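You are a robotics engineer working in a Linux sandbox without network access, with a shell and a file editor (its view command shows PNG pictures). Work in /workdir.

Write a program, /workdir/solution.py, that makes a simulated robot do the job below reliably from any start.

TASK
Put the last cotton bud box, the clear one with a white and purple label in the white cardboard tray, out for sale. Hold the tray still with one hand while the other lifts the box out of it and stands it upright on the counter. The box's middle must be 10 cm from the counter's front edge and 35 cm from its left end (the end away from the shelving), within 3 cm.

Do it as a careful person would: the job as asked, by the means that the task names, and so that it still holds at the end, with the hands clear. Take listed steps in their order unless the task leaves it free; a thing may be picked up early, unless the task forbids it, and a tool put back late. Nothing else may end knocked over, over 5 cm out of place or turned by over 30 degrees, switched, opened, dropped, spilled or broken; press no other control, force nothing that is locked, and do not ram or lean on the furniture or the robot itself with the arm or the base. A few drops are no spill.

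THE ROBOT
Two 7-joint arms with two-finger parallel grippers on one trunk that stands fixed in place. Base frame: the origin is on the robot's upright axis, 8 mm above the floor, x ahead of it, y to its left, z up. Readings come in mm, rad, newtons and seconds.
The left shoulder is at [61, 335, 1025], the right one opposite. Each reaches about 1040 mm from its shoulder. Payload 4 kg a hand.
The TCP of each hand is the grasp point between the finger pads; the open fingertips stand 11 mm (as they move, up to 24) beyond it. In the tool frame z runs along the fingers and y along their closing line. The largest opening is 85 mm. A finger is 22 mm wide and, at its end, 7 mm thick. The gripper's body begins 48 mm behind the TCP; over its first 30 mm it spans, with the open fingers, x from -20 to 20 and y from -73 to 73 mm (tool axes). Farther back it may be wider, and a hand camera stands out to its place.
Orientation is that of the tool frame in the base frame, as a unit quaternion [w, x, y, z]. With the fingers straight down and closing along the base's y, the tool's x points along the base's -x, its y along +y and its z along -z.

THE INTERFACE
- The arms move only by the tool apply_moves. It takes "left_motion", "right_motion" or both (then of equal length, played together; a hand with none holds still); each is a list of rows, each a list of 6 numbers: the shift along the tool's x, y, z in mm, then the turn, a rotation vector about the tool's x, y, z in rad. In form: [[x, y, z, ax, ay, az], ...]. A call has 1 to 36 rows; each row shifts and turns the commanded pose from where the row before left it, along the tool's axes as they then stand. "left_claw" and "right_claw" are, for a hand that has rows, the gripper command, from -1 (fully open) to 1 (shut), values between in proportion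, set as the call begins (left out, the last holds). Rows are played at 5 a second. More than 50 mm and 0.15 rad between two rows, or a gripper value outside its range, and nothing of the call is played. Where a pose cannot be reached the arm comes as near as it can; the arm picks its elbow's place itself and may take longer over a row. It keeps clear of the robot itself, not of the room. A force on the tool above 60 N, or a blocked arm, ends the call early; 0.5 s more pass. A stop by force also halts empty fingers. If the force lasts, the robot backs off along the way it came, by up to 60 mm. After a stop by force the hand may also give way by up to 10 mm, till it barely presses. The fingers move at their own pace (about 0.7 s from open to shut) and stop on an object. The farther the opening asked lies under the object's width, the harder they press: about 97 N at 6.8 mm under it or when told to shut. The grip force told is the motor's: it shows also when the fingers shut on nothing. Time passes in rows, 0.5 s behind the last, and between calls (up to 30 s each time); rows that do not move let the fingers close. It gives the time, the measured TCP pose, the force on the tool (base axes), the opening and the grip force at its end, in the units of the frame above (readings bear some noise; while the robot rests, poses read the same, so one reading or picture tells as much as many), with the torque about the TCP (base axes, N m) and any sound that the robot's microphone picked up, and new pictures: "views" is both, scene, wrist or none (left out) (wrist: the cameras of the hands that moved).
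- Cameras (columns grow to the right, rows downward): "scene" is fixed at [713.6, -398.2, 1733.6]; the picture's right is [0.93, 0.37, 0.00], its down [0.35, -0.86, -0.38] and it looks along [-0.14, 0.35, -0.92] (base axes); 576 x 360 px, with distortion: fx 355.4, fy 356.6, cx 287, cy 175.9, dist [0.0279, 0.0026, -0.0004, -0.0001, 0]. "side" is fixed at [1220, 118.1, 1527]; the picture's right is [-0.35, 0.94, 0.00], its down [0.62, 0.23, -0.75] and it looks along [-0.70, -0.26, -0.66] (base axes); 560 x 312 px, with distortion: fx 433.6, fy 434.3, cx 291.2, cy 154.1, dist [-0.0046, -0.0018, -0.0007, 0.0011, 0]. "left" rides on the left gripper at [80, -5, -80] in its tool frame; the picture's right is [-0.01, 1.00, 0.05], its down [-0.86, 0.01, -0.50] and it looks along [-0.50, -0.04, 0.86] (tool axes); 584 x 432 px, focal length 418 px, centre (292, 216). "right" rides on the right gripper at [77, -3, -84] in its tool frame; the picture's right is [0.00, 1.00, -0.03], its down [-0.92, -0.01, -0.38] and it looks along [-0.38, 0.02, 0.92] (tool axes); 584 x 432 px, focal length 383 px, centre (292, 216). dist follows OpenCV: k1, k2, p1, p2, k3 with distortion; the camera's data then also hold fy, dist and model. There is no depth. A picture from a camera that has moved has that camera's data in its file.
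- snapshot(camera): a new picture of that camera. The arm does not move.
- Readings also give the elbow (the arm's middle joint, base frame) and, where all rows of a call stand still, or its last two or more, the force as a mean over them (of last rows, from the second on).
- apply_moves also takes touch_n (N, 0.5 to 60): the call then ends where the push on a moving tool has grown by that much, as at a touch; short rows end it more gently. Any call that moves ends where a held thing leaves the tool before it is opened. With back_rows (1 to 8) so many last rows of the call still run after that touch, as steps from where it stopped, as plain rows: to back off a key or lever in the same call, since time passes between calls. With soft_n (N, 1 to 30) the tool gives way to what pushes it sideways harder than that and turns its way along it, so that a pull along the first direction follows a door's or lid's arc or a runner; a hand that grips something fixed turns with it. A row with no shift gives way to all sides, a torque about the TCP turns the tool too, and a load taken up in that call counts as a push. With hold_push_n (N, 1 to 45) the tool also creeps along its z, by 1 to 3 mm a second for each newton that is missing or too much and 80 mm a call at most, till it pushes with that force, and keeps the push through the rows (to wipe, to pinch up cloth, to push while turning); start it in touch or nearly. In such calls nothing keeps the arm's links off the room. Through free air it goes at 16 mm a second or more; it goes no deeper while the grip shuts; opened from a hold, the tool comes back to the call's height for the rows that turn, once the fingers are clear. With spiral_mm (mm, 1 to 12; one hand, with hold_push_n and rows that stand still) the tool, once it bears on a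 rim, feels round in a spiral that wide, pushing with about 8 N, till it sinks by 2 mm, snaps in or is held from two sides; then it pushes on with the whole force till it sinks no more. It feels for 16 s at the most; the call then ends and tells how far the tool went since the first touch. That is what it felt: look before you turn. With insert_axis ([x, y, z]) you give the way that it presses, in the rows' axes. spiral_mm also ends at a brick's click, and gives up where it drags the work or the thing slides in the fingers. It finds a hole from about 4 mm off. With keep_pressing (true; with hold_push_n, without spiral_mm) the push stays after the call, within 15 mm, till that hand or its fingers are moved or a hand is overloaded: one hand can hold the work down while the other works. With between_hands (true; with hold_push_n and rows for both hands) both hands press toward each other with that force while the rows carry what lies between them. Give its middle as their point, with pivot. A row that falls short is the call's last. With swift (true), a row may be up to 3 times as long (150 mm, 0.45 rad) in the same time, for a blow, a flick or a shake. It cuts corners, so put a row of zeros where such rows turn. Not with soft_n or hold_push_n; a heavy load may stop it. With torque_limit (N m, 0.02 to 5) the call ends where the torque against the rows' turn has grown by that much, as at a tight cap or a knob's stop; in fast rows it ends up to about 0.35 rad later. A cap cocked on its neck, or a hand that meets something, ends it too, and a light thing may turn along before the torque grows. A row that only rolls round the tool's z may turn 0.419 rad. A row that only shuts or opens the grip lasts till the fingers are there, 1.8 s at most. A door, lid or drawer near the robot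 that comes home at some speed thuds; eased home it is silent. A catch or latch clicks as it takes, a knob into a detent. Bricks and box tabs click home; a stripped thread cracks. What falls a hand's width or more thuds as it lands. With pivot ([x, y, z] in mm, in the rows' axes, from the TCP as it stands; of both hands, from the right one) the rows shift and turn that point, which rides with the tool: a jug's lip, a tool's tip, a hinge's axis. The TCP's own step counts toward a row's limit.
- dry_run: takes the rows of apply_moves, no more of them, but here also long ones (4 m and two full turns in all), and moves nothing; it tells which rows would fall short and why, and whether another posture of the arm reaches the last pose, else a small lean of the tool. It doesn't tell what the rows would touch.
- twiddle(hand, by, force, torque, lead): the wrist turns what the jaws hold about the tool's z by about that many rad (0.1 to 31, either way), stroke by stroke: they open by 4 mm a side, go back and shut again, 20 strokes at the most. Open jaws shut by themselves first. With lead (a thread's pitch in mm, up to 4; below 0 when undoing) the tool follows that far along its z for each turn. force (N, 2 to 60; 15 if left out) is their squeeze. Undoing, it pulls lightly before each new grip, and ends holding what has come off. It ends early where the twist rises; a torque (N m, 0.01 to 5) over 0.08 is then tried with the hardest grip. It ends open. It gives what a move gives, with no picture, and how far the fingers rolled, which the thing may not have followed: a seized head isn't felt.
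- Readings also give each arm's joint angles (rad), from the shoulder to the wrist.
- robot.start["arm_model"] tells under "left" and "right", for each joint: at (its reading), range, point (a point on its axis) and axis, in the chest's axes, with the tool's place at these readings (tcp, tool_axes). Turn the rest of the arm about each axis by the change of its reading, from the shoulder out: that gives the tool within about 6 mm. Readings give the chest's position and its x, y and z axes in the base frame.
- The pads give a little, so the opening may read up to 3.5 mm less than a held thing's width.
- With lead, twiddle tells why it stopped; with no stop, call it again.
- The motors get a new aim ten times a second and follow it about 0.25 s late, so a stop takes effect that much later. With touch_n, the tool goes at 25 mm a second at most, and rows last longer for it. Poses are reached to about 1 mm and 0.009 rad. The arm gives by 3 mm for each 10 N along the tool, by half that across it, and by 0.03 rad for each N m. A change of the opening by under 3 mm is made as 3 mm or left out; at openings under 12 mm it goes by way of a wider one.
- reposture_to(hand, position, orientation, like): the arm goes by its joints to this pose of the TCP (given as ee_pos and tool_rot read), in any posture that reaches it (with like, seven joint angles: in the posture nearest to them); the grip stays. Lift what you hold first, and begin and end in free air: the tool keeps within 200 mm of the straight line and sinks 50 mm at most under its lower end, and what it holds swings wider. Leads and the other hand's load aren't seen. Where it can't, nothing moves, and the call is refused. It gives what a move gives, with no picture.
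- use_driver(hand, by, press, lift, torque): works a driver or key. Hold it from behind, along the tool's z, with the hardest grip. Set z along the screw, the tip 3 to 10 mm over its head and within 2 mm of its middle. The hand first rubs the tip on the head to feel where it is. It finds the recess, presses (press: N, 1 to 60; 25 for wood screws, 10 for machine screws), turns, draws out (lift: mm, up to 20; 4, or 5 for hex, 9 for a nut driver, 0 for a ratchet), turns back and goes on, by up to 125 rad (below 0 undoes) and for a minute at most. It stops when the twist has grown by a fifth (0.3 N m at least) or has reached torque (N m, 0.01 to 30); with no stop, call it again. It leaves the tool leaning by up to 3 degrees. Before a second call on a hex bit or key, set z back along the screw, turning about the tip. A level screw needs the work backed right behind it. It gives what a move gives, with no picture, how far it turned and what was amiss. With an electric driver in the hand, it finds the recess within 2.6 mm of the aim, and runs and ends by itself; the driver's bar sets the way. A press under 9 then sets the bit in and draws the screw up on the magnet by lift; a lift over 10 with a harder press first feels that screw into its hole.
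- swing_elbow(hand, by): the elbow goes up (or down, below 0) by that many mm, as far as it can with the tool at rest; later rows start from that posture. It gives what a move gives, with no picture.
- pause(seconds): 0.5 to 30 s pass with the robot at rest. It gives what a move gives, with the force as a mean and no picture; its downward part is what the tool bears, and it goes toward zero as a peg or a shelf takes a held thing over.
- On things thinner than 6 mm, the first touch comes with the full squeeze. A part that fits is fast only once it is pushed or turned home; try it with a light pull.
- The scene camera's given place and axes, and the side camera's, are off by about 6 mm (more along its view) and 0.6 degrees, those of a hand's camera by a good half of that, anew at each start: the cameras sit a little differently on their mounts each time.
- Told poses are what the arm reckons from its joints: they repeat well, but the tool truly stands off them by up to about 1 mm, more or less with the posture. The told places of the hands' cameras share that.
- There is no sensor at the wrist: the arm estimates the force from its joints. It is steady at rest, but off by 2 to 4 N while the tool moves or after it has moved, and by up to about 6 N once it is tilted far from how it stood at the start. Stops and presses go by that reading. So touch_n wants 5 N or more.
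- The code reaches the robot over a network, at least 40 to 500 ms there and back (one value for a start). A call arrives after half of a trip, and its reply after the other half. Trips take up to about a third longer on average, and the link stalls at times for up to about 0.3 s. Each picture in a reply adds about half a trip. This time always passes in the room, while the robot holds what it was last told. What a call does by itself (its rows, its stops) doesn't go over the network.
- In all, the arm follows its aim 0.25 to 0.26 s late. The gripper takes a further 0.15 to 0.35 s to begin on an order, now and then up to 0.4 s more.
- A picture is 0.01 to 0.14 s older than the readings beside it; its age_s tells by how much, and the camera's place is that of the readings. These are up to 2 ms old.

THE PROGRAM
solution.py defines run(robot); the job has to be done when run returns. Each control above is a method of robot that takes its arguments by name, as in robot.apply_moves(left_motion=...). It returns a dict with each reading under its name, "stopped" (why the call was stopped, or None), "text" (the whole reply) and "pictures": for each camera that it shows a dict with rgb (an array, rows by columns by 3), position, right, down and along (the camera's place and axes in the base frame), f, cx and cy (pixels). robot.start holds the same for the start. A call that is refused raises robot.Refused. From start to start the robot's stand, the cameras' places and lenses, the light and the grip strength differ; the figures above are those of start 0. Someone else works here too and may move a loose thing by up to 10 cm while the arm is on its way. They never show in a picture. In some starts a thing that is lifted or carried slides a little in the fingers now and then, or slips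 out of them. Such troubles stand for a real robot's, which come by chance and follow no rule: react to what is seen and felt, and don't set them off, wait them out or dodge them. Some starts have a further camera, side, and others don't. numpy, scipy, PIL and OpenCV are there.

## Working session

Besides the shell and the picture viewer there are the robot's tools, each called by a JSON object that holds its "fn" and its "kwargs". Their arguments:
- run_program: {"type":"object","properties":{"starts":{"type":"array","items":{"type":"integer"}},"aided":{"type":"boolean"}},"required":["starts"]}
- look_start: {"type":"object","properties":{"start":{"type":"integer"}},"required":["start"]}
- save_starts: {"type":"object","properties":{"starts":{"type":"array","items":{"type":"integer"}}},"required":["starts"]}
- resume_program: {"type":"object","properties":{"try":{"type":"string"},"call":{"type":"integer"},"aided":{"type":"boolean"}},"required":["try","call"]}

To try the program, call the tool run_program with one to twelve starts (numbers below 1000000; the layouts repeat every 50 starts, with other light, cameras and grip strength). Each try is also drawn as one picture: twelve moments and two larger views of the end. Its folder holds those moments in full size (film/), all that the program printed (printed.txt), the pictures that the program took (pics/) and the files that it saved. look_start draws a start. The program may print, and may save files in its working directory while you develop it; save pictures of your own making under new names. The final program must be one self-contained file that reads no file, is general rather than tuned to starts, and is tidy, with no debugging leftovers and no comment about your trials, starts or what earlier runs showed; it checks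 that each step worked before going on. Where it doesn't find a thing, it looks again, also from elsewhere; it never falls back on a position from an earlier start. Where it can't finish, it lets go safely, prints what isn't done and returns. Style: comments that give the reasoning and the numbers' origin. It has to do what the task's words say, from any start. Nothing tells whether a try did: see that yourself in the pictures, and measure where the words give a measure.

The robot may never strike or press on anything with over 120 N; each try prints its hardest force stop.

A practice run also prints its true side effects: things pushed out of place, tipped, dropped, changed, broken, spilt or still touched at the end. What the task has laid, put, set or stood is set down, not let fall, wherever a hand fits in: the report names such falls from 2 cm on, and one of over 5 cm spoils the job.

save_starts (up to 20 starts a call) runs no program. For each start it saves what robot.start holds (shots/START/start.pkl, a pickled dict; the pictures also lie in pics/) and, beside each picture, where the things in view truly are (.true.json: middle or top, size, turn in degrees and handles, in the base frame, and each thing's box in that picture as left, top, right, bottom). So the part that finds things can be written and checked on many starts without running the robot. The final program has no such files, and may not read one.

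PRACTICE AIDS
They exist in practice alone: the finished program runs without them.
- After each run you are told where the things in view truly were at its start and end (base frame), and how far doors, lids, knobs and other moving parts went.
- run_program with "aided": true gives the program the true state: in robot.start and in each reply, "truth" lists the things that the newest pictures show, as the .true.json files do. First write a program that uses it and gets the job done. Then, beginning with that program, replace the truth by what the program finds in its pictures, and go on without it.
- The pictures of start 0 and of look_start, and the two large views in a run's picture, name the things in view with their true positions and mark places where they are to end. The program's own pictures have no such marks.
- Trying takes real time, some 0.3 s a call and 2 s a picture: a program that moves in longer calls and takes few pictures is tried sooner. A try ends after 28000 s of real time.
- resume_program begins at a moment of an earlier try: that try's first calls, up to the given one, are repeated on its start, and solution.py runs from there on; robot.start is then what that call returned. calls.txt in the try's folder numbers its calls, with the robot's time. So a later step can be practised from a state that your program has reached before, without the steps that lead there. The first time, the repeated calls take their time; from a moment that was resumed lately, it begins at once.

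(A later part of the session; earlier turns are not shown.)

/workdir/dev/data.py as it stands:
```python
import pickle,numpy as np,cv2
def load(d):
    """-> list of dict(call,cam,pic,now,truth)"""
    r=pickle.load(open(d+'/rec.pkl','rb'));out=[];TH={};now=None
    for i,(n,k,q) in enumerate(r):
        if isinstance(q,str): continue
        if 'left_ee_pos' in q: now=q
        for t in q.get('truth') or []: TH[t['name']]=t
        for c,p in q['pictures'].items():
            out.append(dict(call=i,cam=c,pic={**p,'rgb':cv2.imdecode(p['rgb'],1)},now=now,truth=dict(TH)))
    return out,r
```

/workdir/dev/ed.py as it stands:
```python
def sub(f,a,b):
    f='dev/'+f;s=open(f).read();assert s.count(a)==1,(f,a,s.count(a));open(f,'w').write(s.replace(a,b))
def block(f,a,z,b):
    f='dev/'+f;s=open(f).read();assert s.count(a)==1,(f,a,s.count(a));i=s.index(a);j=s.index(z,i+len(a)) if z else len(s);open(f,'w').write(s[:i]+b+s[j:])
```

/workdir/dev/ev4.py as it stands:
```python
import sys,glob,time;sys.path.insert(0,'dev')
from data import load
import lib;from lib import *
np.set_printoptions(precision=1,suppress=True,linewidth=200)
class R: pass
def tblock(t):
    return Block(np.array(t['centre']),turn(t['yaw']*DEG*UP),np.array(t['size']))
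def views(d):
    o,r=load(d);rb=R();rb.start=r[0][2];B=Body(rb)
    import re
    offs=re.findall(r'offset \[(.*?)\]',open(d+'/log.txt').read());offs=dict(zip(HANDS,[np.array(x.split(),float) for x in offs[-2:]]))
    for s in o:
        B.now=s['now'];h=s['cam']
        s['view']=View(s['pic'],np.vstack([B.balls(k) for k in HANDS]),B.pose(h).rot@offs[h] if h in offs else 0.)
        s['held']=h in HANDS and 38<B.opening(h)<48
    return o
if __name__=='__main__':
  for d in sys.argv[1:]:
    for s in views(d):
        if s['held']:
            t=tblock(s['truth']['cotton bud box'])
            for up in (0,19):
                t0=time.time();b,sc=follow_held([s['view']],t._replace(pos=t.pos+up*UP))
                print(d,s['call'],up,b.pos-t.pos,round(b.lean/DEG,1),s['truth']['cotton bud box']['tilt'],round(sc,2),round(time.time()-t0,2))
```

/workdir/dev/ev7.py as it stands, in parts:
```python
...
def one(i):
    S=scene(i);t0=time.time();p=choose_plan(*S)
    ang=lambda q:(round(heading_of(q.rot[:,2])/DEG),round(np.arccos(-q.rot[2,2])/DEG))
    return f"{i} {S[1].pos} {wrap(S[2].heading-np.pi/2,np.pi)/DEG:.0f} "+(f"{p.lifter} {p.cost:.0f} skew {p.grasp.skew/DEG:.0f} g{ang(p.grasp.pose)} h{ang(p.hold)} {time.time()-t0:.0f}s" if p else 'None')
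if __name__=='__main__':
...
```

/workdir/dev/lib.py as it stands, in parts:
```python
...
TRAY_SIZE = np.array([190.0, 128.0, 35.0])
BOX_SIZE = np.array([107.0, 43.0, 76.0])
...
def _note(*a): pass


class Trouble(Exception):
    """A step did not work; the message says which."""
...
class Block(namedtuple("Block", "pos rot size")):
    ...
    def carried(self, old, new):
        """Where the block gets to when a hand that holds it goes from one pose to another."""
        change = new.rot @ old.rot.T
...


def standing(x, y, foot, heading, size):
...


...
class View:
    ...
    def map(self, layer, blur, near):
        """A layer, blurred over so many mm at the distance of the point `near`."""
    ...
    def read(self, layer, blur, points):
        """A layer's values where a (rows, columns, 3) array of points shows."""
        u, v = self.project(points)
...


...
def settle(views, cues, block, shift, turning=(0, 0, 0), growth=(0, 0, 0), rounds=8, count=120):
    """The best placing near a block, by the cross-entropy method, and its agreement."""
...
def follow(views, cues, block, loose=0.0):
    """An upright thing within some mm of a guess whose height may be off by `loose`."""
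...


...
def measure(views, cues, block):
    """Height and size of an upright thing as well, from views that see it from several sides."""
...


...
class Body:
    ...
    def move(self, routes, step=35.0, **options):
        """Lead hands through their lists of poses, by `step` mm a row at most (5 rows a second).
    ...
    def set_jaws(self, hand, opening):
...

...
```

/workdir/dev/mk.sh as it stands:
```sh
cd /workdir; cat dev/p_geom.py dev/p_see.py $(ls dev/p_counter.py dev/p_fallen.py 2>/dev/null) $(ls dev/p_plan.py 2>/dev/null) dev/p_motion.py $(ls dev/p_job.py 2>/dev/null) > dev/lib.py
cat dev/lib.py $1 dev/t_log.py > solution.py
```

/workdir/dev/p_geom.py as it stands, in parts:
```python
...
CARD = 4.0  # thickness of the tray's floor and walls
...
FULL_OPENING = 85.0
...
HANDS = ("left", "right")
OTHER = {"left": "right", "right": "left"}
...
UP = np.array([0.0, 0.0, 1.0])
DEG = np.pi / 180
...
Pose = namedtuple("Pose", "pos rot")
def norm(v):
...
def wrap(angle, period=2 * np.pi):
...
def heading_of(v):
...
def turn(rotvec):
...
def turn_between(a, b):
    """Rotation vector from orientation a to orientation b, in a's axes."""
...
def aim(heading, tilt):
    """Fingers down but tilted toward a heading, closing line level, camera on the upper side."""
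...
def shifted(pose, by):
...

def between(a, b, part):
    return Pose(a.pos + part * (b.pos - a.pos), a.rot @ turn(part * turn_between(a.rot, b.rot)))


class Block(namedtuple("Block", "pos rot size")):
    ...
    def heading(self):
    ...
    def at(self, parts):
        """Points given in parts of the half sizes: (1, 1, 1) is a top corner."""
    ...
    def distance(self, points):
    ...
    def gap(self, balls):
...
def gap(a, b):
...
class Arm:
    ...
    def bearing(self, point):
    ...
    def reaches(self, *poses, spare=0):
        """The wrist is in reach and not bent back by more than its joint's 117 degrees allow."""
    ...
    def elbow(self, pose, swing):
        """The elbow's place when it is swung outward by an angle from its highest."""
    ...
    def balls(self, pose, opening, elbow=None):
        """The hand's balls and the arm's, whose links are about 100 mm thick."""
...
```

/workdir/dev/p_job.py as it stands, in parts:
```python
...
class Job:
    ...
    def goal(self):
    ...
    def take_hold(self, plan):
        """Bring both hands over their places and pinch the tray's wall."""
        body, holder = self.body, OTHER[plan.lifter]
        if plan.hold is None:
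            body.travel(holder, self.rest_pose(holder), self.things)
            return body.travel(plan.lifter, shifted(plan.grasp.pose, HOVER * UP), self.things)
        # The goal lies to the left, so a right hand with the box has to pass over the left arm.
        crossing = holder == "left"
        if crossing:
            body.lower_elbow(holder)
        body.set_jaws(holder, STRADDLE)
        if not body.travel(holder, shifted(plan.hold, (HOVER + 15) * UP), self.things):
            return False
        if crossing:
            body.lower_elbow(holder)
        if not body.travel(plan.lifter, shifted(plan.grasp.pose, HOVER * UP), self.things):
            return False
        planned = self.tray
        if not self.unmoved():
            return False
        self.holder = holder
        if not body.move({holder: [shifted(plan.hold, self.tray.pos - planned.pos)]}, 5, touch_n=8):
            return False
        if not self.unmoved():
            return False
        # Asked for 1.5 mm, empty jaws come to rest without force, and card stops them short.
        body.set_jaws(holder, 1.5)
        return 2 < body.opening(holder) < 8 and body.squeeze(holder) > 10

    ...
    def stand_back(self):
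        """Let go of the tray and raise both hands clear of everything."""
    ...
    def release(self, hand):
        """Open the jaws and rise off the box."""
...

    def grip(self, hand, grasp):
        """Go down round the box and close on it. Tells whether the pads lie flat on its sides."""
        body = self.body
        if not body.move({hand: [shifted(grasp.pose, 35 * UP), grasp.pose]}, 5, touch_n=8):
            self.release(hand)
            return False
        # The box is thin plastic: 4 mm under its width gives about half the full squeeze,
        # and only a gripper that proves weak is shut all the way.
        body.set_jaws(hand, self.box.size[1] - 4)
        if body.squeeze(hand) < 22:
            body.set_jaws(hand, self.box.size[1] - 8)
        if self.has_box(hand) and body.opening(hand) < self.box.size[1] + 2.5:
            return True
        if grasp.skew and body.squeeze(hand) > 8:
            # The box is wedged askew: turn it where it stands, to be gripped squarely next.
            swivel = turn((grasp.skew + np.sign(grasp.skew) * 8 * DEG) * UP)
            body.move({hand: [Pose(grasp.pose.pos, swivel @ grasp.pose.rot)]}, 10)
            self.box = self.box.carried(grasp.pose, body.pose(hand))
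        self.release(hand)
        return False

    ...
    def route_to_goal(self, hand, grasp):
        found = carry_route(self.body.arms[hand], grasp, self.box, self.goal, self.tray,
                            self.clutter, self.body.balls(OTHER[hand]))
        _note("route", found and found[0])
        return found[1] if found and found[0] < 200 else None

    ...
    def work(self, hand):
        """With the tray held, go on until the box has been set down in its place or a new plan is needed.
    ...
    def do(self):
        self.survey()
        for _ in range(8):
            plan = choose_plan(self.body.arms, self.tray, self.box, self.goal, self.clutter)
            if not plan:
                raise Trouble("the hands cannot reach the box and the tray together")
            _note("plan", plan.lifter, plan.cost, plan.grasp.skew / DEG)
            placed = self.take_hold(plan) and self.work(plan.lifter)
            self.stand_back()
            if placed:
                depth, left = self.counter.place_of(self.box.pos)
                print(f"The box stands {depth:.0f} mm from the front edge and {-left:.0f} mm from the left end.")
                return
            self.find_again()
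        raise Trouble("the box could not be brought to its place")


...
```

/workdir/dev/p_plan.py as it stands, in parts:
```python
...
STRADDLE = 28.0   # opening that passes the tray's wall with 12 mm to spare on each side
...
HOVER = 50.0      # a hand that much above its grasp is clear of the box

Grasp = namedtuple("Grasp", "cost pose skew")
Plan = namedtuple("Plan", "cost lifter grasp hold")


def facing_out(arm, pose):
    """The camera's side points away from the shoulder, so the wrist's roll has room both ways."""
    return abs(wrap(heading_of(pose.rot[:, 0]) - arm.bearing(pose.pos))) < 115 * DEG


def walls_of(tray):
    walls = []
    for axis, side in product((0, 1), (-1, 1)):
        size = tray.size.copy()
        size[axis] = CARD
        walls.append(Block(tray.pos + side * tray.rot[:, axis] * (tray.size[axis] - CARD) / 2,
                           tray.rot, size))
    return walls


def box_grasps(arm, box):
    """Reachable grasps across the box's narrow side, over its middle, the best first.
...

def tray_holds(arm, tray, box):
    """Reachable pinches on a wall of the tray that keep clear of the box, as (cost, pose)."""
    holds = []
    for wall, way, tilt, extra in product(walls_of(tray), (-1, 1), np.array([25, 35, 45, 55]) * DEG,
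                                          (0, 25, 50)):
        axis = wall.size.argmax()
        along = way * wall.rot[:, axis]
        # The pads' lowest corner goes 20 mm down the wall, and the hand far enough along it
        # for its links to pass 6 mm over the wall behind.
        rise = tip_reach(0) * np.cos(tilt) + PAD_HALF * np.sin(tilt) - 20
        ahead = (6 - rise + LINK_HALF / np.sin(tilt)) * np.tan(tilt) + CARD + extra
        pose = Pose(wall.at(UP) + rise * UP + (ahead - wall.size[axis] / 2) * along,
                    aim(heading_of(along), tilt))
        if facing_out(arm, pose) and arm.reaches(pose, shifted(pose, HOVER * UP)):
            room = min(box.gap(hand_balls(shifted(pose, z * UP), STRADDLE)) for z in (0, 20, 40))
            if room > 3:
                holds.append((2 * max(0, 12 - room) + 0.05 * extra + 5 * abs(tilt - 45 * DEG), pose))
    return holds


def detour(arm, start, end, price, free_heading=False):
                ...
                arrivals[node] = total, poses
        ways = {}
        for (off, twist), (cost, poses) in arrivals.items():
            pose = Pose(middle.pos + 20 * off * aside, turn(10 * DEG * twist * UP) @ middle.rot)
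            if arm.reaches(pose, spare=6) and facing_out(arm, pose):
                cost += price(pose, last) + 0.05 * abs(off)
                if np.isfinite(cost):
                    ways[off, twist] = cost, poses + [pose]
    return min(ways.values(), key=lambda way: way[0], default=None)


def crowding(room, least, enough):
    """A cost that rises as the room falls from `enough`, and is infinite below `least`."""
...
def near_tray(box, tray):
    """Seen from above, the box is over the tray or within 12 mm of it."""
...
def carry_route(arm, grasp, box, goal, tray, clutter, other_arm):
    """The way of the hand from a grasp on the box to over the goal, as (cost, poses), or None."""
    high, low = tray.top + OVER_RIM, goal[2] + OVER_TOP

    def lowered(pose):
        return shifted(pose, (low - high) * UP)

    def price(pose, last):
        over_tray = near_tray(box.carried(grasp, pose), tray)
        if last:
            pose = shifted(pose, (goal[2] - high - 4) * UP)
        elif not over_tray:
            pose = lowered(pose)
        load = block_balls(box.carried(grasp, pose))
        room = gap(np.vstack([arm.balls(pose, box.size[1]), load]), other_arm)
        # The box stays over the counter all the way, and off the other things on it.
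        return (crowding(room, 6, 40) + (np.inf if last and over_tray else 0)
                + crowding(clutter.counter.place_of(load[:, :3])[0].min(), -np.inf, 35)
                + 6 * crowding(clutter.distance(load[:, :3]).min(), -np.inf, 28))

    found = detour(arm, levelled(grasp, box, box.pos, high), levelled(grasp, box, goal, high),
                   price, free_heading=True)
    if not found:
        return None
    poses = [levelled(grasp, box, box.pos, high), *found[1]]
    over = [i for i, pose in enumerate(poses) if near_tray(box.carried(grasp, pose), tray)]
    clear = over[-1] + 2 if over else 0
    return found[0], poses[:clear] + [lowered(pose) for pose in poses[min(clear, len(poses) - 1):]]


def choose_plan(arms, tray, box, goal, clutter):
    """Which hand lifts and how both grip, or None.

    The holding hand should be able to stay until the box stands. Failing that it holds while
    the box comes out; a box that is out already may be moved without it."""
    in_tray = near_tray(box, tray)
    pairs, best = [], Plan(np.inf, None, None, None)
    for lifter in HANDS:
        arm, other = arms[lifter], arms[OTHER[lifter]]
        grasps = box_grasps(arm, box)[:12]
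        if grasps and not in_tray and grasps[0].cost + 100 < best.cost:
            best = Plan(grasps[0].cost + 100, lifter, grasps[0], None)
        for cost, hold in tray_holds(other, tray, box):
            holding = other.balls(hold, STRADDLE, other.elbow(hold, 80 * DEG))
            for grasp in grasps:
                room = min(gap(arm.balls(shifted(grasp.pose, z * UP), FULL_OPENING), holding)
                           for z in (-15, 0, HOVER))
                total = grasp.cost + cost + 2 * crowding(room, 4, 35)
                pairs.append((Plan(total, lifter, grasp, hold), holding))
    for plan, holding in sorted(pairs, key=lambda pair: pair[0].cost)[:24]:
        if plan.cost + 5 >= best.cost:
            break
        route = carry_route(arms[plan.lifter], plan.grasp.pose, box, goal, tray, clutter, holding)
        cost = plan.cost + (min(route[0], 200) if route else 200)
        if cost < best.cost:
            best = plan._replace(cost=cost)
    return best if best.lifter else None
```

```bash
cd /workdir; python - <<'E'
import sys;sys.path.insert(0,'dev')
from ed import *
sub('p_plan.py','''Plan = namedtuple("Plan", "cost lifter grasp hold")
''','''# One hand takes the box by `grasp`, the other the tray by `hold`. With a swivel, the box is
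# only turned by that angle, to be lifted under the next plan.
Plan = namedtuple("Plan", "cost hand grasp hold swivel", defaults=(None, None, None, 0.0))
NO_PLAN = Plan(np.inf)
''')
block('p_plan.py','def facing_out','def walls_of','''def cheapest(options, default=None):
    return min(options, key=lambda option: option[0], default=default)


def facing_out(arm, pose, within=115 * DEG):
    """The camera's side points away from the shoulder, so the wrist's roll has room both ways."""
    return abs(wrap(heading_of(pose.rot[:, 0]) - arm.bearing(pose.pos))) < within


''')
sub('p_plan.py','min(ways.values(), key=lambda way: way[0], default=None)','cheapest(ways.values())')
sub('p_plan.py','def tray_holds(','''def box_forks(arm, box, swivel):
    """Places astride the box's top from which the fingers can swivel it where it stands.

    They need not lie flat on it for that, so the hand may lean the way the arm points,
    whatever the box's heading."""
    forks = []
    for way, tilt, off in product((-1, 1), (8, 13, 18, 23), (0, 28)):
        along = way * box.rot[:, 0]
        z = aim(arm.bearing(box.pos) - swivel / 2, tilt * DEG)[:, 2]
        y = np.cross(z, along) / norm(np.cross(z, along))
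        # The middle of the fingers' part below the lid, 10 mm past the TCP, lies in the box's plane.
        pose = Pose(box.at(UP) + off * along - FORK_DEPTH / 2 * UP - 10 * z,
                    np.column_stack([np.cross(y, z), y, z]))
        if all(facing_out(arm, end, 145 * DEG) and arm.reaches(end, shifted(end, HOVER * UP))
               for end in (pose, swivelled(pose, box.pos, swivel))):
            forks.append(Grasp(0.5 * tilt + 0.1 * off, pose, 0.0))
    return forks


def tray_holds(''')
sub('p_plan.py','''
Grasp = namedtuple''','''FORK_DEPTH = 26.0  # how far below the lid the fingertips go to turn the box

Grasp = namedtuple''')
sub('p_geom.py','def between(','''def swivelled(thing, centre, angle):
    """A pose or block turned about the vertical through a point."""
    change = turn(angle * UP)
    return thing._replace(pos=centre + change @ (thing.pos - centre), rot=change @ thing.rot)


def between(''')
block('p_plan.py','def choose_plan',None,'''class Planner(namedtuple("Planner", "arms tray goal clutter failed")):
    """Shares the work out between the hands. `failed` lists the holds that came to nothing."""

    def holding_arm(self, hand, hold):
        return self.arms[hand].balls(hold, STRADDLE, self.arms[hand].elbow(hold, 80 * DEG))

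    def pairings(self, hand, grasps, box):
        """A hand's grasps with the other's holds that leave them room, the best first."""
        plans = []
        for cost, hold in tray_holds(self.arms[OTHER[hand]], self.tray, box):
            cost += sum(40 for old in self.failed
                        if norm(old.pos - hold.pos) + 100 * norm(turn_between(old.rot, hold.rot)) < 15)
            holding = self.holding_arm(OTHER[hand], hold)
            for grasp in grasps:
                room = min(gap(self.arms[hand].balls(shifted(grasp.pose, z * UP), FULL_OPENING), holding)
                           for z in (-15, 0, HOVER))
                plans.append(Plan(grasp.cost + cost + 2 * crowding(room, 4, 35), hand, grasp, hold))
        return sorted(plans, key=lambda plan: plan.cost)

    def lifting(self, hand, box):
        """The best plan by which this hand takes the box to the goal.

        The holding hand should be able to stay until the box stands. Failing that it holds
        while the box comes out; a box that is out already may be moved without it."""
        grasps, best = box_grasps(self.arms[hand], box)[:12], NO_PLAN
        if grasps and not near_tray(box, self.tray):
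            best = Plan(grasps[0].cost + 100, hand, grasps[0])
        for plan in self.pairings(hand, grasps, box)[:24]:
            if plan.cost + 5 >= best.cost:
                break
            route = carry_route(self.arms[hand], plan.grasp.pose, box, self.goal, self.tray,
                                self.clutter, self.holding_arm(OTHER[hand], plan.hold))
            best = cheapest([best, plan._replace(cost=plan.cost + (route[0] if route else 300))])
        return best

    def turning(self, box, swivel):
        """The right hand, which is nearer, swivels the box so that the left can take it."""
        sweep = np.vstack([swivelled(box, box.pos, angle).at(list(product((-1, 1), (-1, 1), [-0.7])))
                           for angle in np.linspace(0, swivel, 8)])
        forks = box_forks(self.arms["right"], box, swivel)
        if not forks or self.tray.distance(sweep).max() > -CARD:
            return NO_PLAN
        first = cheapest([Plan(80, "right", cheapest(forks)), *self.pairings("right", forks, box)])
        then = self.lifting("left", swivelled(box, box.pos, swivel))
        return first._replace(cost=30 + 10 * abs(swivel) + first.cost + then.cost, swivel=swivel)

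    def plan(self, box, may_turn):
        best = cheapest(self.lifting(hand, box) for hand in HANDS)
        if may_turn and best.cost > 60:
            best = cheapest([best, *(self.turning(box, angle * DEG) for angle in (-75, -50, 20, 30, 40, 50, 65, 85))])
        return best
''')
sub('p_plan.py','''    if not found:
        return None
    poses = [levelled''','''    if not found or found[0] > 200:  # that much means tight at nearly every station
        return None
    poses = [levelled''')
sub('p_job.py','found[1] if found and found[0] < 200 else None','found and found[1]')
s=open('dev/p_job.py').read().replace('plan.lifter','plan.hand');open('dev/p_job.py','w').write(s)
sub('ev7.py','p=choose_plan(*S)','p=Planner(S[0],S[1],S[3],S[4],[]).plan(S[2],True)')
sub('ev7.py','{p.lifter} {p.cost:.0f}','{p.hand} {p.cost:.0f} swivel {p.swivel/DEG:.0f}')
sub('ev7.py','h{ang(p.hold)}','h{p.hold and ang(p.hold)}')
sub('ev7.py',"if p else 'None'","if p.hand else 'None'")
E
sh dev/mk.sh; python dev/ev7.py 0 2 3 5 6 9 11 14 15 16 20 24 26 27 28 35; python - <<'E'
import pickle;d=pickle.load(open('/workdir/shots/0/start.pkl','rb'));print(d['arm_model']['right']['range'])
E
```

```text
0 [ 784. -210.  810.] -20 right 75 swivel 40 skew 0 g(-10, 13) h(-20, 35) 9s
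2 [ 733. -238.  837.] -14 right 67 swivel 30 skew 0 g(-7, 8) h(-14, 45) 10s
3 [ 688. -163.  824.] -21 right 55 swivel 20 skew 0 g(5, 8) h(-21, 45) 15s
5 [ 778. -218.  800.] -21 right 77 swivel 40 skew 0 g(-11, 13) h(-21, 35) 8s
6 [ 775. -174.  808.] 0 right 63 swivel 20 skew 0 g(3, 13) h(0, 35) 9s
9 [ 693. -141.  822.] -19 left 54 swivel 0 skew 12 g(-97, 45) h(71, 35) 5s
11 [752. -86. 804.] -4 left 41 swivel 0 skew 7 g(-87, 45) h(86, 45) 3s
14 [ 744. -241.  814.] -20 right 73 swivel 40 skew 0 g(-13, 8) h(-20, 35) 9s
15 [ 751. -150.  816.] -24 right 63 swivel 30 skew 0 g(0, 8) h(-24, 35) 10s
16 [ 781. -135.  822.] -10 right 67 swivel 30 skew 0 g(1, 13) h(-10, 35) 8s
20 [ 752. -197.  840.] -16 right 62 swivel 30 skew 0 g(-4, 8) h(-16, 45) 10s
24 [ 731. -180.  830.] -6 left 55 swivel 0 skew 12 g(-84, 52) h(84, 45) 5s
26 [ 774. -135.  794.] -10 right 65 swivel 20 skew 0 g(6, 13) h(-10, 35) 6s
27 [755. -83. 816.] -4 left 40 swivel 0 skew 7 g(-87, 52) h(86, 35) 5s
28 [ 703. -209.  802.] -19 right 63 swivel 20 skew 0 g(1, 8) h(-19, 35) 6s
35 [ 677. -182.  843.] -20 left 55 swivel 0 skew 12 g(-98, 52) h(70, 35) 4s
[[-3.05433, 3.05433], [-2.19911, 2.19911], [-3.05433, 3.05433], [0.03491, 2.53073], [-3.05433, 3.05433], [-2.04204, 2.04204], [-3.05433, 3.05433]]
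```

```bash
cd /workdir; python - <<'E'
import sys;sys.path.insert(0,'dev')
from ed import *
sub('p_plan.py','cost=30 + 10','cost=45 + 10')
sub('p_plan.py','''        if may_turn and best.cost > 60:
            best = cheapest([best, *(self.turning(box, angle * DEG) for angle in (-75, -50, 20, 30, 40, 50, 65, 85))])
''','''        if may_turn and best.cost > 70:
            turns = [self.turning(box, angle * DEG) for angle in (-60, 20, 30, 40, 55, 75)]
            best = cheapest([best, *turns])
''')
sub('p_job.py','''            swivel = turn((grasp.skew + np.sign(grasp.skew) * 8 * DEG) * UP)
            body.move({hand: [Pose(grasp.pose.pos, swivel @ grasp.pose.rot)]}, 10)
            self.box = self.box.carried(grasp.pose, body.pose(hand))
''','''            self.swivel(hand, grasp.skew + np.sign(grasp.skew) * 8 * DEG)
''')
sub('p_job.py','''        if not body.move({hand: [shifted(grasp.pose, 35 * UP), grasp.pose]}, 5, touch_n=8):
''','''        if not self.straddle(hand, grasp.pose):
''')
sub('p_job.py','''    def grip(self''','''    def straddle(self, hand, pose):
        """Lower the open fingers round the box; any touch on the way ends it."""
        return self.body.move({hand: [shifted(pose, 35 * UP), pose]}, 5, touch_n=8)

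    def swivel(self, hand, angle):
        start = self.body.pose(hand)
        self.body.move({hand: [swivelled(start, self.box.pos, part * angle) for part in (0.33, 0.67, 1)]}, 10)
        self.box = swivelled(self.box, self.box.pos, angle)

    def turn_box(self, hand, fork, angle):
        """Turn the box where it stands, between fingers that leave it 1 mm of play."""
        if self.straddle(hand, fork):
            self.body.set_jaws(hand, self.box.size[1] + FORK_DEPTH * abs(fork.rot[2, 1]) + 1)
            self.swivel(hand, angle)
        self.release(hand)

    def grip(self''')
block('p_job.py','''        for _ in range(8):
            plan = choose_plan''','''            self.stand_back()
            if placed''','''        failed = []
        for attempt in range(8):
            box = self.box
            may_turn = attempt < 4 and near_tray(box, self.tray) and box.lean < 3 * DEG
            plan = Planner(self.body.arms, self.tray, self.goal, self.clutter, failed).plan(box, may_turn)
            if not plan.hand:
                raise Trouble("the hands cannot reach the box and the tray together")
            _note("plan", plan.hand, plan.cost, plan.grasp.skew / DEG, plan.swivel / DEG)
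            placed = False
            if not self.take_hold(plan):
                failed += [plan.hold] if plan.hold else []
            elif plan.swivel:
                self.turn_box(plan.hand, shifted(plan.grasp.pose, self.box.pos - box.pos), plan.swivel)
            else:
                placed = self.work(plan.hand)
''')
sub('p_job.py','crossing = holder == "left"','crossing = holder == "left"')
E
sh dev/mk.sh
```

```text
(no output)
```

{"fn": "run_program", "kwargs": {"starts": [0,5,14,16,21,28], "aided": true}}

```text
start 0: the program ran to its end; ended at 137 s after 68 calls; force stops 0; side effects: none; picture: runs/010_start0/film.png
truly, at the start (base frame, mm): display tray middle [784.0, -210.0, 809.0], turned -20.0 degrees; cotton bud box middle [784.0, -210.0, 834.0], turned -110.0 degrees; stocking counter top [1029.0, -233.0, 792.0], turned -91.0 degrees
truly, at the end (base frame, mm): display tray middle [786.0, -208.0, 809.0], turned -19.0 degrees; cotton bud box middle [768.0, 109.0, 830.0], turned -56.0 degrees; stocking counter top [1029.0, -233.0, 792.0], turned -91.0 degrees
truly, parts that move: counter scale tare button slides from 0 (shut) to 2 (open) mm: -0 at the start, -0 to -0 on the way, -0 at the end; labeller trigger turns from 0 (shut) to 15 (open) degrees: -0 at the start, -0 to -0 on the way, -0 at the end; labels drawer slides from 0 (shut) to 380 (open) mm: 0 at the start, 0 to 0 on the way, 0 at the end; labeller units dial turns from 0 (shut) to 270 (open) degrees: 0 at the start, 0 to 0 on the way, 0 at the end; labeller tens dial turns from 0 (shut) to 270 (open) degrees: 60 at the start, 60 to 60 on the way, 60 at the end; labeller hundreds dial turns from 0 (shut) to 270 (open) degrees: 30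 at the start, 30 to 30 on the way, 30 at the end; print button slides from 0 (shut) to 3 (open) mm: -0 at the start, -0 to -0 on the way, -0 at the end; testers drawer slides from 0 (shut) to 380 (open) mm: 0 at the start, 0 to 0 on the way, 0 at the end
The box stands 101 mm from the front edge and 351 mm from the left end.

start 5: the program ran to its end; ended at 236 s after 99 calls; force stops 0; side effects: none; picture: runs/010_start5/film.png
truly, at the start (base frame, mm): display tray middle [778.0, -218.0, 800.0], turned -21.0 degrees; cotton bud box middle [778.0, -218.0, 824.0], turned -111.0 degrees; stocking counter top [1006.0, -260.0, 783.0], turned -96.0 degrees
truly, at the end (base frame, mm): display tray middle [778.0, -219.0, 800.0], turned -21.0 degrees; cotton bud box middle [785.0, 90.0, 820.0], turned -111.0 degrees; stocking counter top [1006.0, -260.0, 783.0], turned -96.0 degrees
truly, parts that move: counter scale tare button slides from 0 (shut) to 2 (open) mm: -0 at the start, -0 to -0 on the way, -0 at the end; labeller trigger turns from 0 (shut) to 15 (open) degrees: -0 at the start, -0 to -0 on the way, -0 at the end; labels drawer slides from 0 (shut) to 374 (open) mm: 48.6 at the start, 48.6 to 48.6 on the way, 48.6 at the end; labeller units dial turns from 0 (shut) to 270 (open) degrees: 0 at the start, 0 to 0 on the way, 0 at the end; labeller tens dial turns from 0 (shut) to 270 (open) degrees: 60 at the start, 60 to 60 on the way, 60 at the end; labeller hundreds dial turns from 0 (shut) to 270 (open) degrees: 30 at the start, 30 to 30 on the way, 30 at the end; long front case flap turns from 0 (shut) to 190 (open) degrees: 122.2 at the start, 122.2 to 122.2 on the way, 122.2 at the end; short left case flap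 turns from 0 (shut) to 190 (open) degrees: 108 at the start, 108 to 108 on the way, 108 at the end
The box stands 100 mm from the front edge and 350 mm from the left end.

start 14: the program ran to its end; ended at 89 s after 44 calls; force stops 0; side effects: none; picture: runs/010_start14/film.png
truly, at the start (base frame, mm): display tray middle [744.0, -241.0, 814.0], turned -20.0 degrees; cotton bud box middle [744.0, -241.0, 839.0], turned -110.0 degrees; stocking counter top [977.0, -299.0, 797.0], turned -95.0 degrees
truly, at the end (base frame, mm): display tray middle [745.0, -241.0, 814.0], turned -20.0 degrees; cotton bud box middle [740.0, 69.0, 835.0], turned -121.0 degrees; stocking counter top [977.0, -299.0, 797.0], turned -95.0 degrees
truly, parts that move: counter scale tare button slides from 0 (shut) to 2 (open) mm: -0 at the start, -0 to -0 on the way, -0 at the end; labeller trigger turns from 0 (shut) to 15 (open) degrees: -0 at the start, -0 to -0 on the way, -0 at the end; labels drawer slides from 0 (shut) to 383 (open) mm: 55.7 at the start, 55.7 to 55.7 on the way, 55.7 at the end; labeller units dial turns from 0 (shut) to 270 (open) degrees: 0 at the start, 0 to 0 on the way, 0 at the end; labeller tens dial turns from 0 (shut) to 270 (open) degrees: 60 at the start, 60 to 60 on the way, 60 at the end; labeller hundreds dial turns from 0 (shut) to 270 (open) degrees: 30 at the start, 30 to 30 on the way, 30 at the end; print button slides from 0 (shut) to 3 (open) mm: -0 at the start, -0 to -0 on the way, -0 at the end; scanner power switch slides from 0 (shut) to 14 (open) mm: 14 at the start, 14 to 14 on the way, 14 at the end
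The box stands 101 mm from the front edge and 349 mm from the left end.

start 16: the program ran to its end; ended at 335 s after 174 calls; force stops 0; side effects: none; picture: runs/010_start16/film.png
truly, at the start (base frame, mm): display tray middle [781.0, -135.0, 822.0], turned -10.0 degrees; cotton bud box middle [781.0, -135.0, 846.0], turned -100.0 degrees; stocking counter top [1022.0, -175.0, 804.0], turned -93.0 degrees
truly, at the end (base frame, mm): display tray middle [780.0, -134.0, 822.0], turned -10.0 degrees; cotton bud box middle [769.0, 179.0, 842.0], turned -74.0 degrees; stocking counter top [1022.0, -175.0, 804.0], turned -93.0 degrees
truly, parts that move: counter scale tare button slides from 0 (shut) to 2 (open) mm: -0 at the start, -0 to -0 on the way, -0 at the end; labeller hundreds dial turns from 0 (shut) to 270 (open) degrees: 30 at the start, 30 to 30 on the way, 30 at the end; labels drawer slides from 0 (shut) to 383 (open) mm: 0 at the start, 0 to 0 on the way, 0 at the end; labeller trigger turns from 0 (shut) to 15 (open) degrees: -0 at the start, -0 to -0 on the way, -0 at the end; labeller units dial turns from 0 (shut) to 270 (open) degrees: 0 at the start, 0 to 0 on the way, 0 at the end; labeller tens dial turns from 0 (shut) to 270 (open) degrees: 60 at the start, 60 to 60 on the way, 60 at the end; print button slides from 0 (shut) to 3 (open) mm: -0 at the start, -0 to -0 on the way, -0 at the end; testers drawer slides from 0 (shut) to 383 (open) mm: 62.2 at the start, 62.2 to 62.2 on the way, 62.2 at the end
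The box stands 100 mm from the front edge and 350 mm from the left end.

start 21: the program ran to its end; ended at 99 s after 49 calls; force stops 0; side effects: none; picture: runs/010_start21/film.png
truly, at the start (base frame, mm): display tray middle [765.0, -220.0, 817.0], turned 13.0 degrees; cotton bud box middle [765.0, -220.0, 842.0], turned -77.0 degrees
truly, at the end (base frame, mm): display tray middle [766.0, -220.0, 817.0], turned 13.0 degrees; cotton bud box middle [769.0, 106.0, 838.0], turned -53.0 degrees
truly, parts that move: labels drawer slides from 0 (shut) to 382 (open) mm: 0 at the start, 0 to 0 on the way, 0 at the end; labeller trigger turns from 0 (shut) to 15 (open) degrees: -0 at the start, -0 to -0 on the way, -0 at the end; labeller units dial turns from 0 (shut) to 270 (open) degrees: 0 at the start, 0 to 0 on the way, 0 at the end; labeller tens dial turns from 0 (shut) to 270 (open) degrees: 60 at the start, 60 to 60 on the way, 60 at the end; labeller hundreds dial turns from 0 (shut) to 270 (open) degrees: 30 at the start, 30 to 30 on the way, 30 at the end; counter scale tare button slides from 0 (shut) to 2 (open) mm: -0 at the start, -0 to -0 on the way, -0 at the end; print button slides from 0 (shut) to 3 (open) mm: -0 at the start, -0 to -0 on the way, -0 at the end
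The box stands 101 mm from the front edge and 349 mm from the left end.

start 28: the program ran to its end; ended at 92 s after 50 calls; force stops 0; side effects: none; picture: runs/010_start28/film.png
truly, at the start (base frame, mm): display tray middle [703.0, -209.0, 802.0], turned -19.0 degrees; cotton bud box middle [703.0, -209.0, 826.0], turned -109.0 degrees; stocking counter top [936.0, -243.0, 785.0], turned -93.0 degrees
truly, at the end (base frame, mm): display tray middle [702.0, -208.0, 802.0], turned -19.0 degrees; cotton bud box middle [690.0, 90.0, 822.0], turned -99.0 degrees; stocking counter top [936.0, -243.0, 785.0], turned -93.0 degrees; face cream carton middle [887.0, 372.0, 838.0], turned -83.0 degrees; counter scale tare button middle [878.0, 164.0, 803.0], slid to -0.0 (shut 0.0, open 2.0)
truly, parts that move: counter scale tare button slides from 0 (shut) to 2 (open) mm: -0 at the start, -0 to -0 on the way, -0 at the end; labeller trigger turns from 0 (shut) to 15 (open) degrees: -0 at the start, -0 to -0 on the way, -0 at the end; labels drawer slides from 0 (shut) to 372 (open) mm: 0 at the start, 0 to 0 on the way, 0 at the end; labeller tens dial turns from 0 (shut) to 270 (open) degrees: 60 at the start, 60 to 60 on the way, 60 at the end; labeller units dial turns from 0 (shut) to 270 (open) degrees: 0 at the start, 0 to 0 on the way, 0 at the end; labeller hundreds dial turns from 0 (shut) to 270 (open) degrees: 30 at the start, 30 to 30 on the way, 30 at the end; short left case flap turns from 0 (shut) to 190 (open) degrees: 108 at the start, 108 to 108 on the way, 108 at the end; long front case flap turns from 0 (shut) to 190 (open) degrees: 122.2 at the start, 122.2 to 122.2 on the way, 122.2 at the end
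The box stands 99 mm from the front edge and 350 mm from the left end.
```

```bash
cd /workdir; python dev/rep.py 010
```

```text
010_start0 true 98,339(+11) tilt 0 | right 97.3 0.0 40.0 left 59.4 12.0 0.0 | routes 1.2 | grasps 1 slips 0 short 0 ref 0 | 101  351 
010_start14 true 100,335(+11) tilt 0 | right 54.7 0.0 0.0 | routes 19.3 | grasps 1 slips 0 short 0 ref 0 | 101  349 
010_start16 true 97,341(+11) tilt 0 | right 83.3 0.0 30.0 right 84.3 0.0 30.0 right 85.6 0.0 30.0 left 19.9 0.0 0.0 left 22.8 0.0 0.0 left 37.0 0.0 0.0 left 36.1 0.0 0.0 left 35.6 0.0 0.0 | routes 4.4 | grasps 1 slips 0 short 1 ref 0 | 100  350 
010_start21 true 98,340(+11) tilt 0 | left 46.7 7.0 0.0 | routes 5.7 6.0 | grasps 2 slips 0 short 1 ref 0 | 101  349 
010_start28 true 94,341(+11) tilt 0 | left 77.0 18.0 0.0 | routes 2.4 4.4 | grasps 2 slips 0 short 0 ref 0 | 99  350 
010_start5 true 103,341(+11) tilt 0 | right 98.0 0.0 40.0 right 100.3 0.0 40.0 right 106.9 0.0 40.0 right 137.4 0.0 40.0 right 369.0 0.0 0.0 | routes None 0.0 | grasps 1 slips 0 short 0 ref 0 | 100  350 
```

```bash
cd /workdir; cat > dev/lg.sh <<'E'
# lg.sh run from to
awk -v a="$2" -v b="$3" '/^[0-9]/{n=$1} n>=a&&n<=b' runs/$1/log.txt | grep -v "snapshot camera=[a-z]*$" | sed 's/apply_moves //; s/t=None //; s/_motion//g; s/\.0\([],]\)/\1/g; s/position=.*like=[^|]*//' | cut -c1-${4:-200}
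E
sh dev/lg.sh 010_start5 12 40; echo; sh dev/lg.sh 010_start16 12 26;  echo; sh dev/lg.sh 010_start16 72 112
```

```text
   > offset [ 0.6 -1.9  6.7] 30.1
   > offset [ 0.8  0.9 -2.1] 37.0
   > tray [ 776.9 -219.4  805. ] [184.1 123.6  34.4] [ 0.8  0.6  0.  70.3] [-0.4 -0.5  0.  56.7] [-0.1 -0.3  0.  67.1]
   > end 453.1 455.1 453.1 75.4
   > corner [725.8 450.1 787.8] -6.6 goal [785.   90.9 787.8]
   > box [ 777.1 -218.7  829.1] [104.2  42.6  74.5] 54.5 50.8
   > plan right 98.0 0.0 40.0
14 t=42.8 swing_elbow hand=left by=-144.82 | l [687.3, -104.8, 923.8] F[-2, -1.1, -3.2] w85.2 g0.1
15 t=44.9 left=2 left_claw=0.34 | l [687.1, -105, 924.1] F[-2, -1, -3.3] w28.5 g0.1
16 t=46.8 left=5 | l [778.5, -122.3, 893.4] F[-3.2, -1, -1.7] w28.5 g0.0
17 t=52.0 right=21 | r [763.8, -245.1, 913.1] F[-2, 0.1, -0.3] w85.2 g0.1
   > sight tray [ 774.  -221.6  805. ] 69.4 24.7
20 t=55.1 right=2 | r [757, -245.1, 937.3] F[-0.8, 0.1, -0.4] w85.2 g0.1
21 t=56.6 left=2 | l [765.9, -116.5, 937.8] F[-3, -1.4, -1.6] w28.5 g0.0
22 t=60.5 left=15 | l [540, 331.1, 1026.3] F[1, -1.9, 1.3] w28.5 g0.0
23 t=64.5 right=15 | r [540, -330.9, 1027.9] F[0, 1.8, -0.4] w85.2 g0.0
24 t=66.4 left=2 left_claw=-1.0 | l [540.7, 330.4, 1026] F[0.7, -2.3, 1.4] w85.2 g0.1
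25 t=68.8 right=7 | r [695.5, -300.3, 950.5] F[-2.5, 0.1, -0.9] w85.2 g0.0
26 t=72.6 left=14 | l [686, -106.6, 937.3] F[-3.8, 0.6, -2.1] w85.2 g0.1
   > sight tray [ 776.5 -219.8  805. ] 69.1 59.4
   > sight box [ 776.9 -219.1  828.7] 68.9 50.5
   > plan right 100.3 0.0 40.0
30 t=79.2 left=2 left_claw=0.34 | l [686, -106.4, 937.2] F[-3.7, 0.6, -2.2] w28.5 g0.0
31 t=81.3 left=5 | l [781.5, -126, 891.3] F[-1.7, -3.2, -1.3] w28.5 g0.0
32 t=86.5 right=21 | r [764, -244.5, 913] F[-0.7, 0.8, -0.2] w85.2 g0.1
   > sight tray [ 774.1 -221.9  805. ] 69.6 24.7
35 t=89.6 right=2 | r [757.1, -244.6, 937.5] F[-1.5, 0.9, -0.1] w85.2 g0.0
36 t=91.0 left=2 | l [769.3, -118, 938.6] F[0.2, -2.5, -0.9] w28.5 g0.1
37 t=95.7 left=15 | l [542.5, 330.1, 1027] F[-2.9, -1.4, 0] w28.5 g0.1
38 t=99.6 right=15 | r [538.7, -329.2, 1026.9] F[-1, 1.5, -1.6] w85.2 g0.1
39 t=102.4 left=2 left_claw=-1.0 | l [541.6, 331, 1026.9] F[-3.3, -1.2, -0.7] w85.2 g0.1
40 t=105.8 right=7 | r [695.9, -299.6, 952.4] F[-2.7, -0.5, -0.8] w85.2 g0.2

   > offset [1.4 0.  1.7] 33.7
   > offset [ 2.3  3.6 -6.1] 36.3
   > tray [ 778.  -133.6  824.5] [186.  126.5  34.7] [ 1.   0.7  0.  70.6] [ 3.  -3.1  0.  37. ] [-0.7  0.1  0.  60.9]
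   > end 529.7 531.7 531.7 86.3
   > corner [687.  531.  807.1] -2.9 goal [769.4 176.5 807.1]
   > box [ 778.2 -133.5  851.6] [104.7  42.6  80.9] 43.5 33.5
   > plan right 83.3 0.0 30.0
14 t=39.6 swing_elbow hand=left by=-166.47 | l [684.7, -13.5, 946.1] F[0.5, 1.2, -0.4] w85.1 g0.2
15 t=42.3 left=2 left_claw=0.34 | l [684.1, -14, 946.3] F[0.5, 1, -1.3] w28.1 g0.0
16 t=44.2 left=6 | l [760.1, -37.3, 913.4] F[-0.9, 0.1, -1] w28.1 g0.0
17 t=45.5 swing_elbow hand=left by=-28.28 | l [759.8, -37.8, 913.3] F[-0.3, -0.4, 0.3] w28.1 g0.0
18 t=50.2 right=20 | r [771.3, -160.3, 938.8] F[0.4, 1.6, -1.2] w85.1 g0.1
   > sight tray [ 780.7 -135.8  824.5] 79.9 35.9
   > sight box [ 779.5 -134.4  845.3] 79.6 34.3
21 t=51.9 right=1 | r [765.9, -162.1, 956] F[0, 0.7, -1.6] w85.1 g0.1
22 t=53.0 left=2 | l [747.7, -31.6, 957.3] F[0.2, 0.3, -1.9] w28.1 g0.2
23 t=57.0 left=13 | l [540.1, 328.6, 1046.4] F[-2.3, 0.5, 0.8] w28.1 g0.1
24 t=60.5 right=14 | r [539.6, -329.6, 1048.5] F[0.6, 1.6, -2.7] w85.1 g0.1
25 t=63.0 left=2 left_claw=-1.0 | l [540.1, 328.6, 1046.3] F[-1.5, 0.1, 2.1] w85.1 g0.0
26 t=65.5 right=8 | r [678.3, -227.3, 966.5] F[-0.2, 2.5, -2.3] w85.1 g0.0

72 t=156.8 right=2 right_claw=0.34 | r [679.6, -228.2, 966.9] F[-2.1, 2.6, -3.2] w28.3 g0.5
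73 t=158.7 right=5 | r [706.3, -183.3, 911.5] F[-0.3, 1.3, -3.2] w28.3 g0.0
74 t=160.6 left=5 | l [778.6, -138.5, 941.6] F[0.6, 1.7, -1.2] w85.1 g0.0
   > sight tray [ 776.7 -140.1  824.5] 80.4 26.7
   > sight box [ 777.8 -137.5  848.4] 107.2 32.5
77 t=165.2 right=14 touch_n=8 | r [706.4, -188.1, 847.3] F[-1.4, 1.8, -1.9] w28.3 g0.0
   > sight tray [ 778.4 -140.7  824.5] 80.5 24.9
80 t=167.4 right=2 right_claw=0.34 | r [706.3, -188.1, 847.4] F[-1.4, 2, -1.7] w28.3 g0.0
81 t=169.9 right=9 | r [691.3, -277.9, 877.3] F[-0.9, 1.5, -3.9] w28.3 g0.1
82 t=171.0 left=1 | l [774.7, -135.1, 956.9] F[-0.5, 1, -1.8] w85.1 g0.0
83 t=172.4 right=4 | r [666.4, -280.1, 956.4] F[-1.3, 1.6, -1.9] w28.3 g0.0
84 t=176.5 left=16 | l [539.5, 330.1, 1045.8] F[-0.3, 0.3, 0.3] w85.1 g0.1
85 t=179.7 right=11 | r [540.3, -330.8, 1047.4] F[0, 2, -2.3] w28.3 g0.0
86 t=181.6 right=2 right_claw=-1.0 | r [540.4, -330.8, 1047.4] F[0.1, 1.8, -2.2] w84.9 g0.0
87 t=184.3 right=8 | r [673.6, -231.5, 966.3] F[0.1, 2.9, -2.8] w84.9 g0.1
88 t=188.2 left=12 | l [683.5, -22.9, 955.7] F[0.3, 0.5, 1.4] w85.1 g0.0
   > sight tray [ 776.9 -135.4  824.5] 80.3 33.1
   > sight box [ 778.  -137.6  849.7] 106.1 41.0
   > plan left 22.8 0.0 0.0
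92 t=192.3 right=2 right_claw=0.34 | r [673.9, -231.6, 966.9] F[-0.3, 2.1, -2.5] w28.3 g0.2
93 t=194.0 right=5 | r [707.6, -173.4, 909.3] F[0, 0.2, -1.8] w28.3 g0.1
94 t=196.0 left=5 | l [778.6, -137.9, 941.1] F[-0.6, 0.5, -1] w85.1 g0.1
   > sight tray [ 777.3 -139.9  824.5] 81.4 24.6
97 t=198.7 left=1 | l [774.4, -135.6, 956.8] F[0.4, 0.9, 0] w85.1 g0.1
98 t=199.8 right=2 | r [693.6, -177.7, 957.1] F[-0.3, 2, -3.4] w28.3 g0.1
99 t=203.8 left=16 | l [539.6, 330.6, 1048] F[0.1, 0.8, 1.2] w85.1 g0.0
100 t=207.3 right=12 | r [540.1, -329.6, 1047.9] F[-0.5, 2, -3.1] w28.3 g0.1
101 t=209.2 right=2 right_claw=-1.0 | r [540, -329.7, 1048.5] F[0, 1.9, -3] w85.1 g0.1
102 t=211.8 right=8 | r [676, -227.1, 966.9] F[0.3, 2.9, -4.5] w85.1 g0.0
103 t=215.1 left=12 | l [680.8, -20.4, 954.9] F[0, 0.8, 0.5] w85.1 g0.0
   > sight tray [ 776.8 -135.1  824.5] 80.2 33.7
   > sight box [ 778.3 -137.6  849.5] 106.0 40.2
   > plan left 37.0 0.0 0.0
107 t=219.4 right=2 right_claw=0.34 | r [675.3, -227.6, 967.2] F[-0.1, 2.4, -4.2] w28.3 g0.1
108 t=221.1 right=5 | r [705.8, -188.6, 912.8] F[0, 0, -3.2] w28.3 g0.1
109 t=223.9 left=5 | l [778.4, -137.5, 941.2] F[0.3, 0.9, -0.3] w85.1 g0.2
   > sight tray [ 776.5 -139.5  824.5] 80.3 25.5
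   > sight box [ 778.1 -137.3  847.6] 107.1 33.1
112 t=228.2 right=13 touch_n=8 | r [704.8, -192.1, 847.9] F[-0.1, 1.2, -0.6] w28.3 g0.0
```

```bash
cd /workdir; cat > dev/ev9.py <<'E'
import sys,os;sys.path.insert(0,'dev');os.environ['OMP_NUM_THREADS']='1'
from ev4 import *
lib._note=lambda *a:None
from multiprocessing import Pool
def ttray(t): return standing(*t['centre'][:2],t['foot_top_z'][0],(t['yaw']+90)*DEG,[t['size'][1],t['size'][0],t['size'][2]])
def tri(views,cues,block):
    fits=[]
    for v in views:
        b,_=follow([v],cues,block)
        b,_=settle([v],cues(2.5),b,(1.5,1.5,0),(0,0,0.01),0.02*block.size*(1,1,0),10)
        fits.append(settle([v],cues(1.2),b,(.7,.7,0),(0,0,0.01),0.012*block.size*(1,1,0),10))
    A=np.zeros((3,3));B=np.zeros(3)
    for v,(f,s) in zip(views,fits):
        r=f.at(UP)-v.pos;P=np.eye(3)-np.outer(r,r)/(r@r);A+=P;B+=P@v.pos
    top=np.linalg.solve(A,B)
    size=np.mean([f.size*(v.pos[2]-top[2])/(v.pos[2]-f.top) for v,(f,s) in zip(views,fits)],0)
    return standing(*top[:2],top[2]-size[2],block.heading+np.mean([wrap(f.heading-block.heading) for f,s in fits]),size),np.array([s for f,s in fits])
def one(d):
    o=views(d);S=[s for s in o if s['cam'] in HANDS and s['call']>4][:3];V=[s['view'] for s in S]
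    T=ttray(S[0]['truth']['display tray']);B=tblock(S[0]['truth']['cotton bud box']);out=d[5:]
    for t,c,n in ((T,tray_cues,TRAY_SIZE),(B,lid_cues,BOX_SIZE)):
        g=t._replace(size=n,pos=t.pos+4*UP)
        a,_=measure(V,c,g);b,s=tri(V,c,g)
        out+=f' | {a.top-t.top:.1f} vs {b.at(UP)-t.at(UP)} {b.size-t.size} {(s*100).astype(int)}'
    return out
if __name__=='__main__':
    with Pool(2) as P:
        for l in P.map(one,sorted(glob.glob('runs/009*')+glob.glob('runs/010*')),1): print(l)
E
python dev/ev9.py
```

```text
009_start0 | -4.6 vs [ 1.2 -0.6 -4.4] [2.1 1.7 1.2] [69 64 63] | -2.0 vs [ 1.1  0.  -2.6] [1.2 1.4 2.4] [55 53 39]
009_start1 | 2.8 vs [-2.2  2.5  7.8] [-1.8 -4.   0.5] [71 56 55] | 5.2 vs [-1.   0.8  3. ] [-0.1  0.6  1.6] [59 47 42]
009_start2 | -2.5 vs [-0.2  1.3 -3.1] [ 1.   1.6 -0.1] [70 58 67] | -0.5 vs [ 0.1  0.9 -1.2] [1.2 0.4 0.6] [56 44 40]
009_start21 | -0.3 vs [ 1.8 -0.2  0.2] [0.4 1.3 0.5] [71 65 61] | 1.3 vs [ 1.3 -0.3  1.4] [0.6 0.8 1. ] [58 48 52]
009_start3 | -0.8 vs [-1.2 -0.6  1.2] [-1.1 -1.1 -0.7] [70 61 64] | 1.0 vs [-1.1 -0.2  2.7] [-0.6  0.2 -0.7] [59 53 48]
009_start31 | -2.9 vs [-0.3  0.1 -3.1] [1.1 1.5 1. ] [71 68 63] | -2.1 vs [-0.1  0.2 -1.7] [1.3 0.7 2.2] [56 49 48]
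009_start4 | 0.3 vs [-0.6  0.   3.9] [-0.2 -0.6  0. ] [ 0  0 70] | 3.9 vs [-0.5  0.1  4. ] [-0.5 -0.   0. ] [ 0  0 59]
009_start5 | 2.5 vs [-1.8  0.6  7.6] [-1.2 -4.   0.5] [72 60 57] | 2.7 vs [-0.8 -0.4  2.7] [0.4 1.2 1.7] [61 51 52]
009_start6 | 3.2 vs [-0.3  1.2  3.7] [-1.4 -0.4  0. ] [70 61 60] | 5.2 vs [-0.3  1.1  4.7] [-0.8 -0.1 -0.3] [58 47 49]
010_start0 | -4.9 vs [ 1.3 -0.7 -4.1] [2.1 1.7 1.1] [69 65 63] | -2.0 vs [ 1.2  0.2 -2.4] [1.4 1.4 2.3] [57 52 38]
010_start14 | -1.3 vs [ 2.2 -0.2 -1.1] [1.  1.2 0.7] [71 67 66] | -0.6 vs [ 1.8  0.3 -0.1] [0.6 1.1 1.5] [58 46 43]
010_start16 | 2.9 vs [-3.   0.9  6.1] [-3.6 -2.  -0.3] [72 55 65] | 8.0 vs [-2.5  0.7  4.9] [-0.9 -0.2 -0.3] [60 45 43]
010_start21 | 1.7 vs [ 1.9 -0.1  1.3] [-0.5  0.6  0.4] [71 64 61] | 1.6 vs [ 1.4 -0.1  2.2] [0.1 0.7 0.7] [58 50 51]
010_start28 | -1.4 vs [-1.5 -0.1  3.5] [ 4.4 -1.8  1.1] [53 66 55] | -0.7 vs [-0.1  0.2 -1.1] [0.8 1.2 4.3] [58 50 47]
010_start5 | 5.3 vs [-1.  -1.4  5.2] [-2.6 -2.3  0.9] [72 60 70] | 4.9 vs [-0.8 -0.8  4.4] [-0.3  0.8  1. ] [62 50 52]
```

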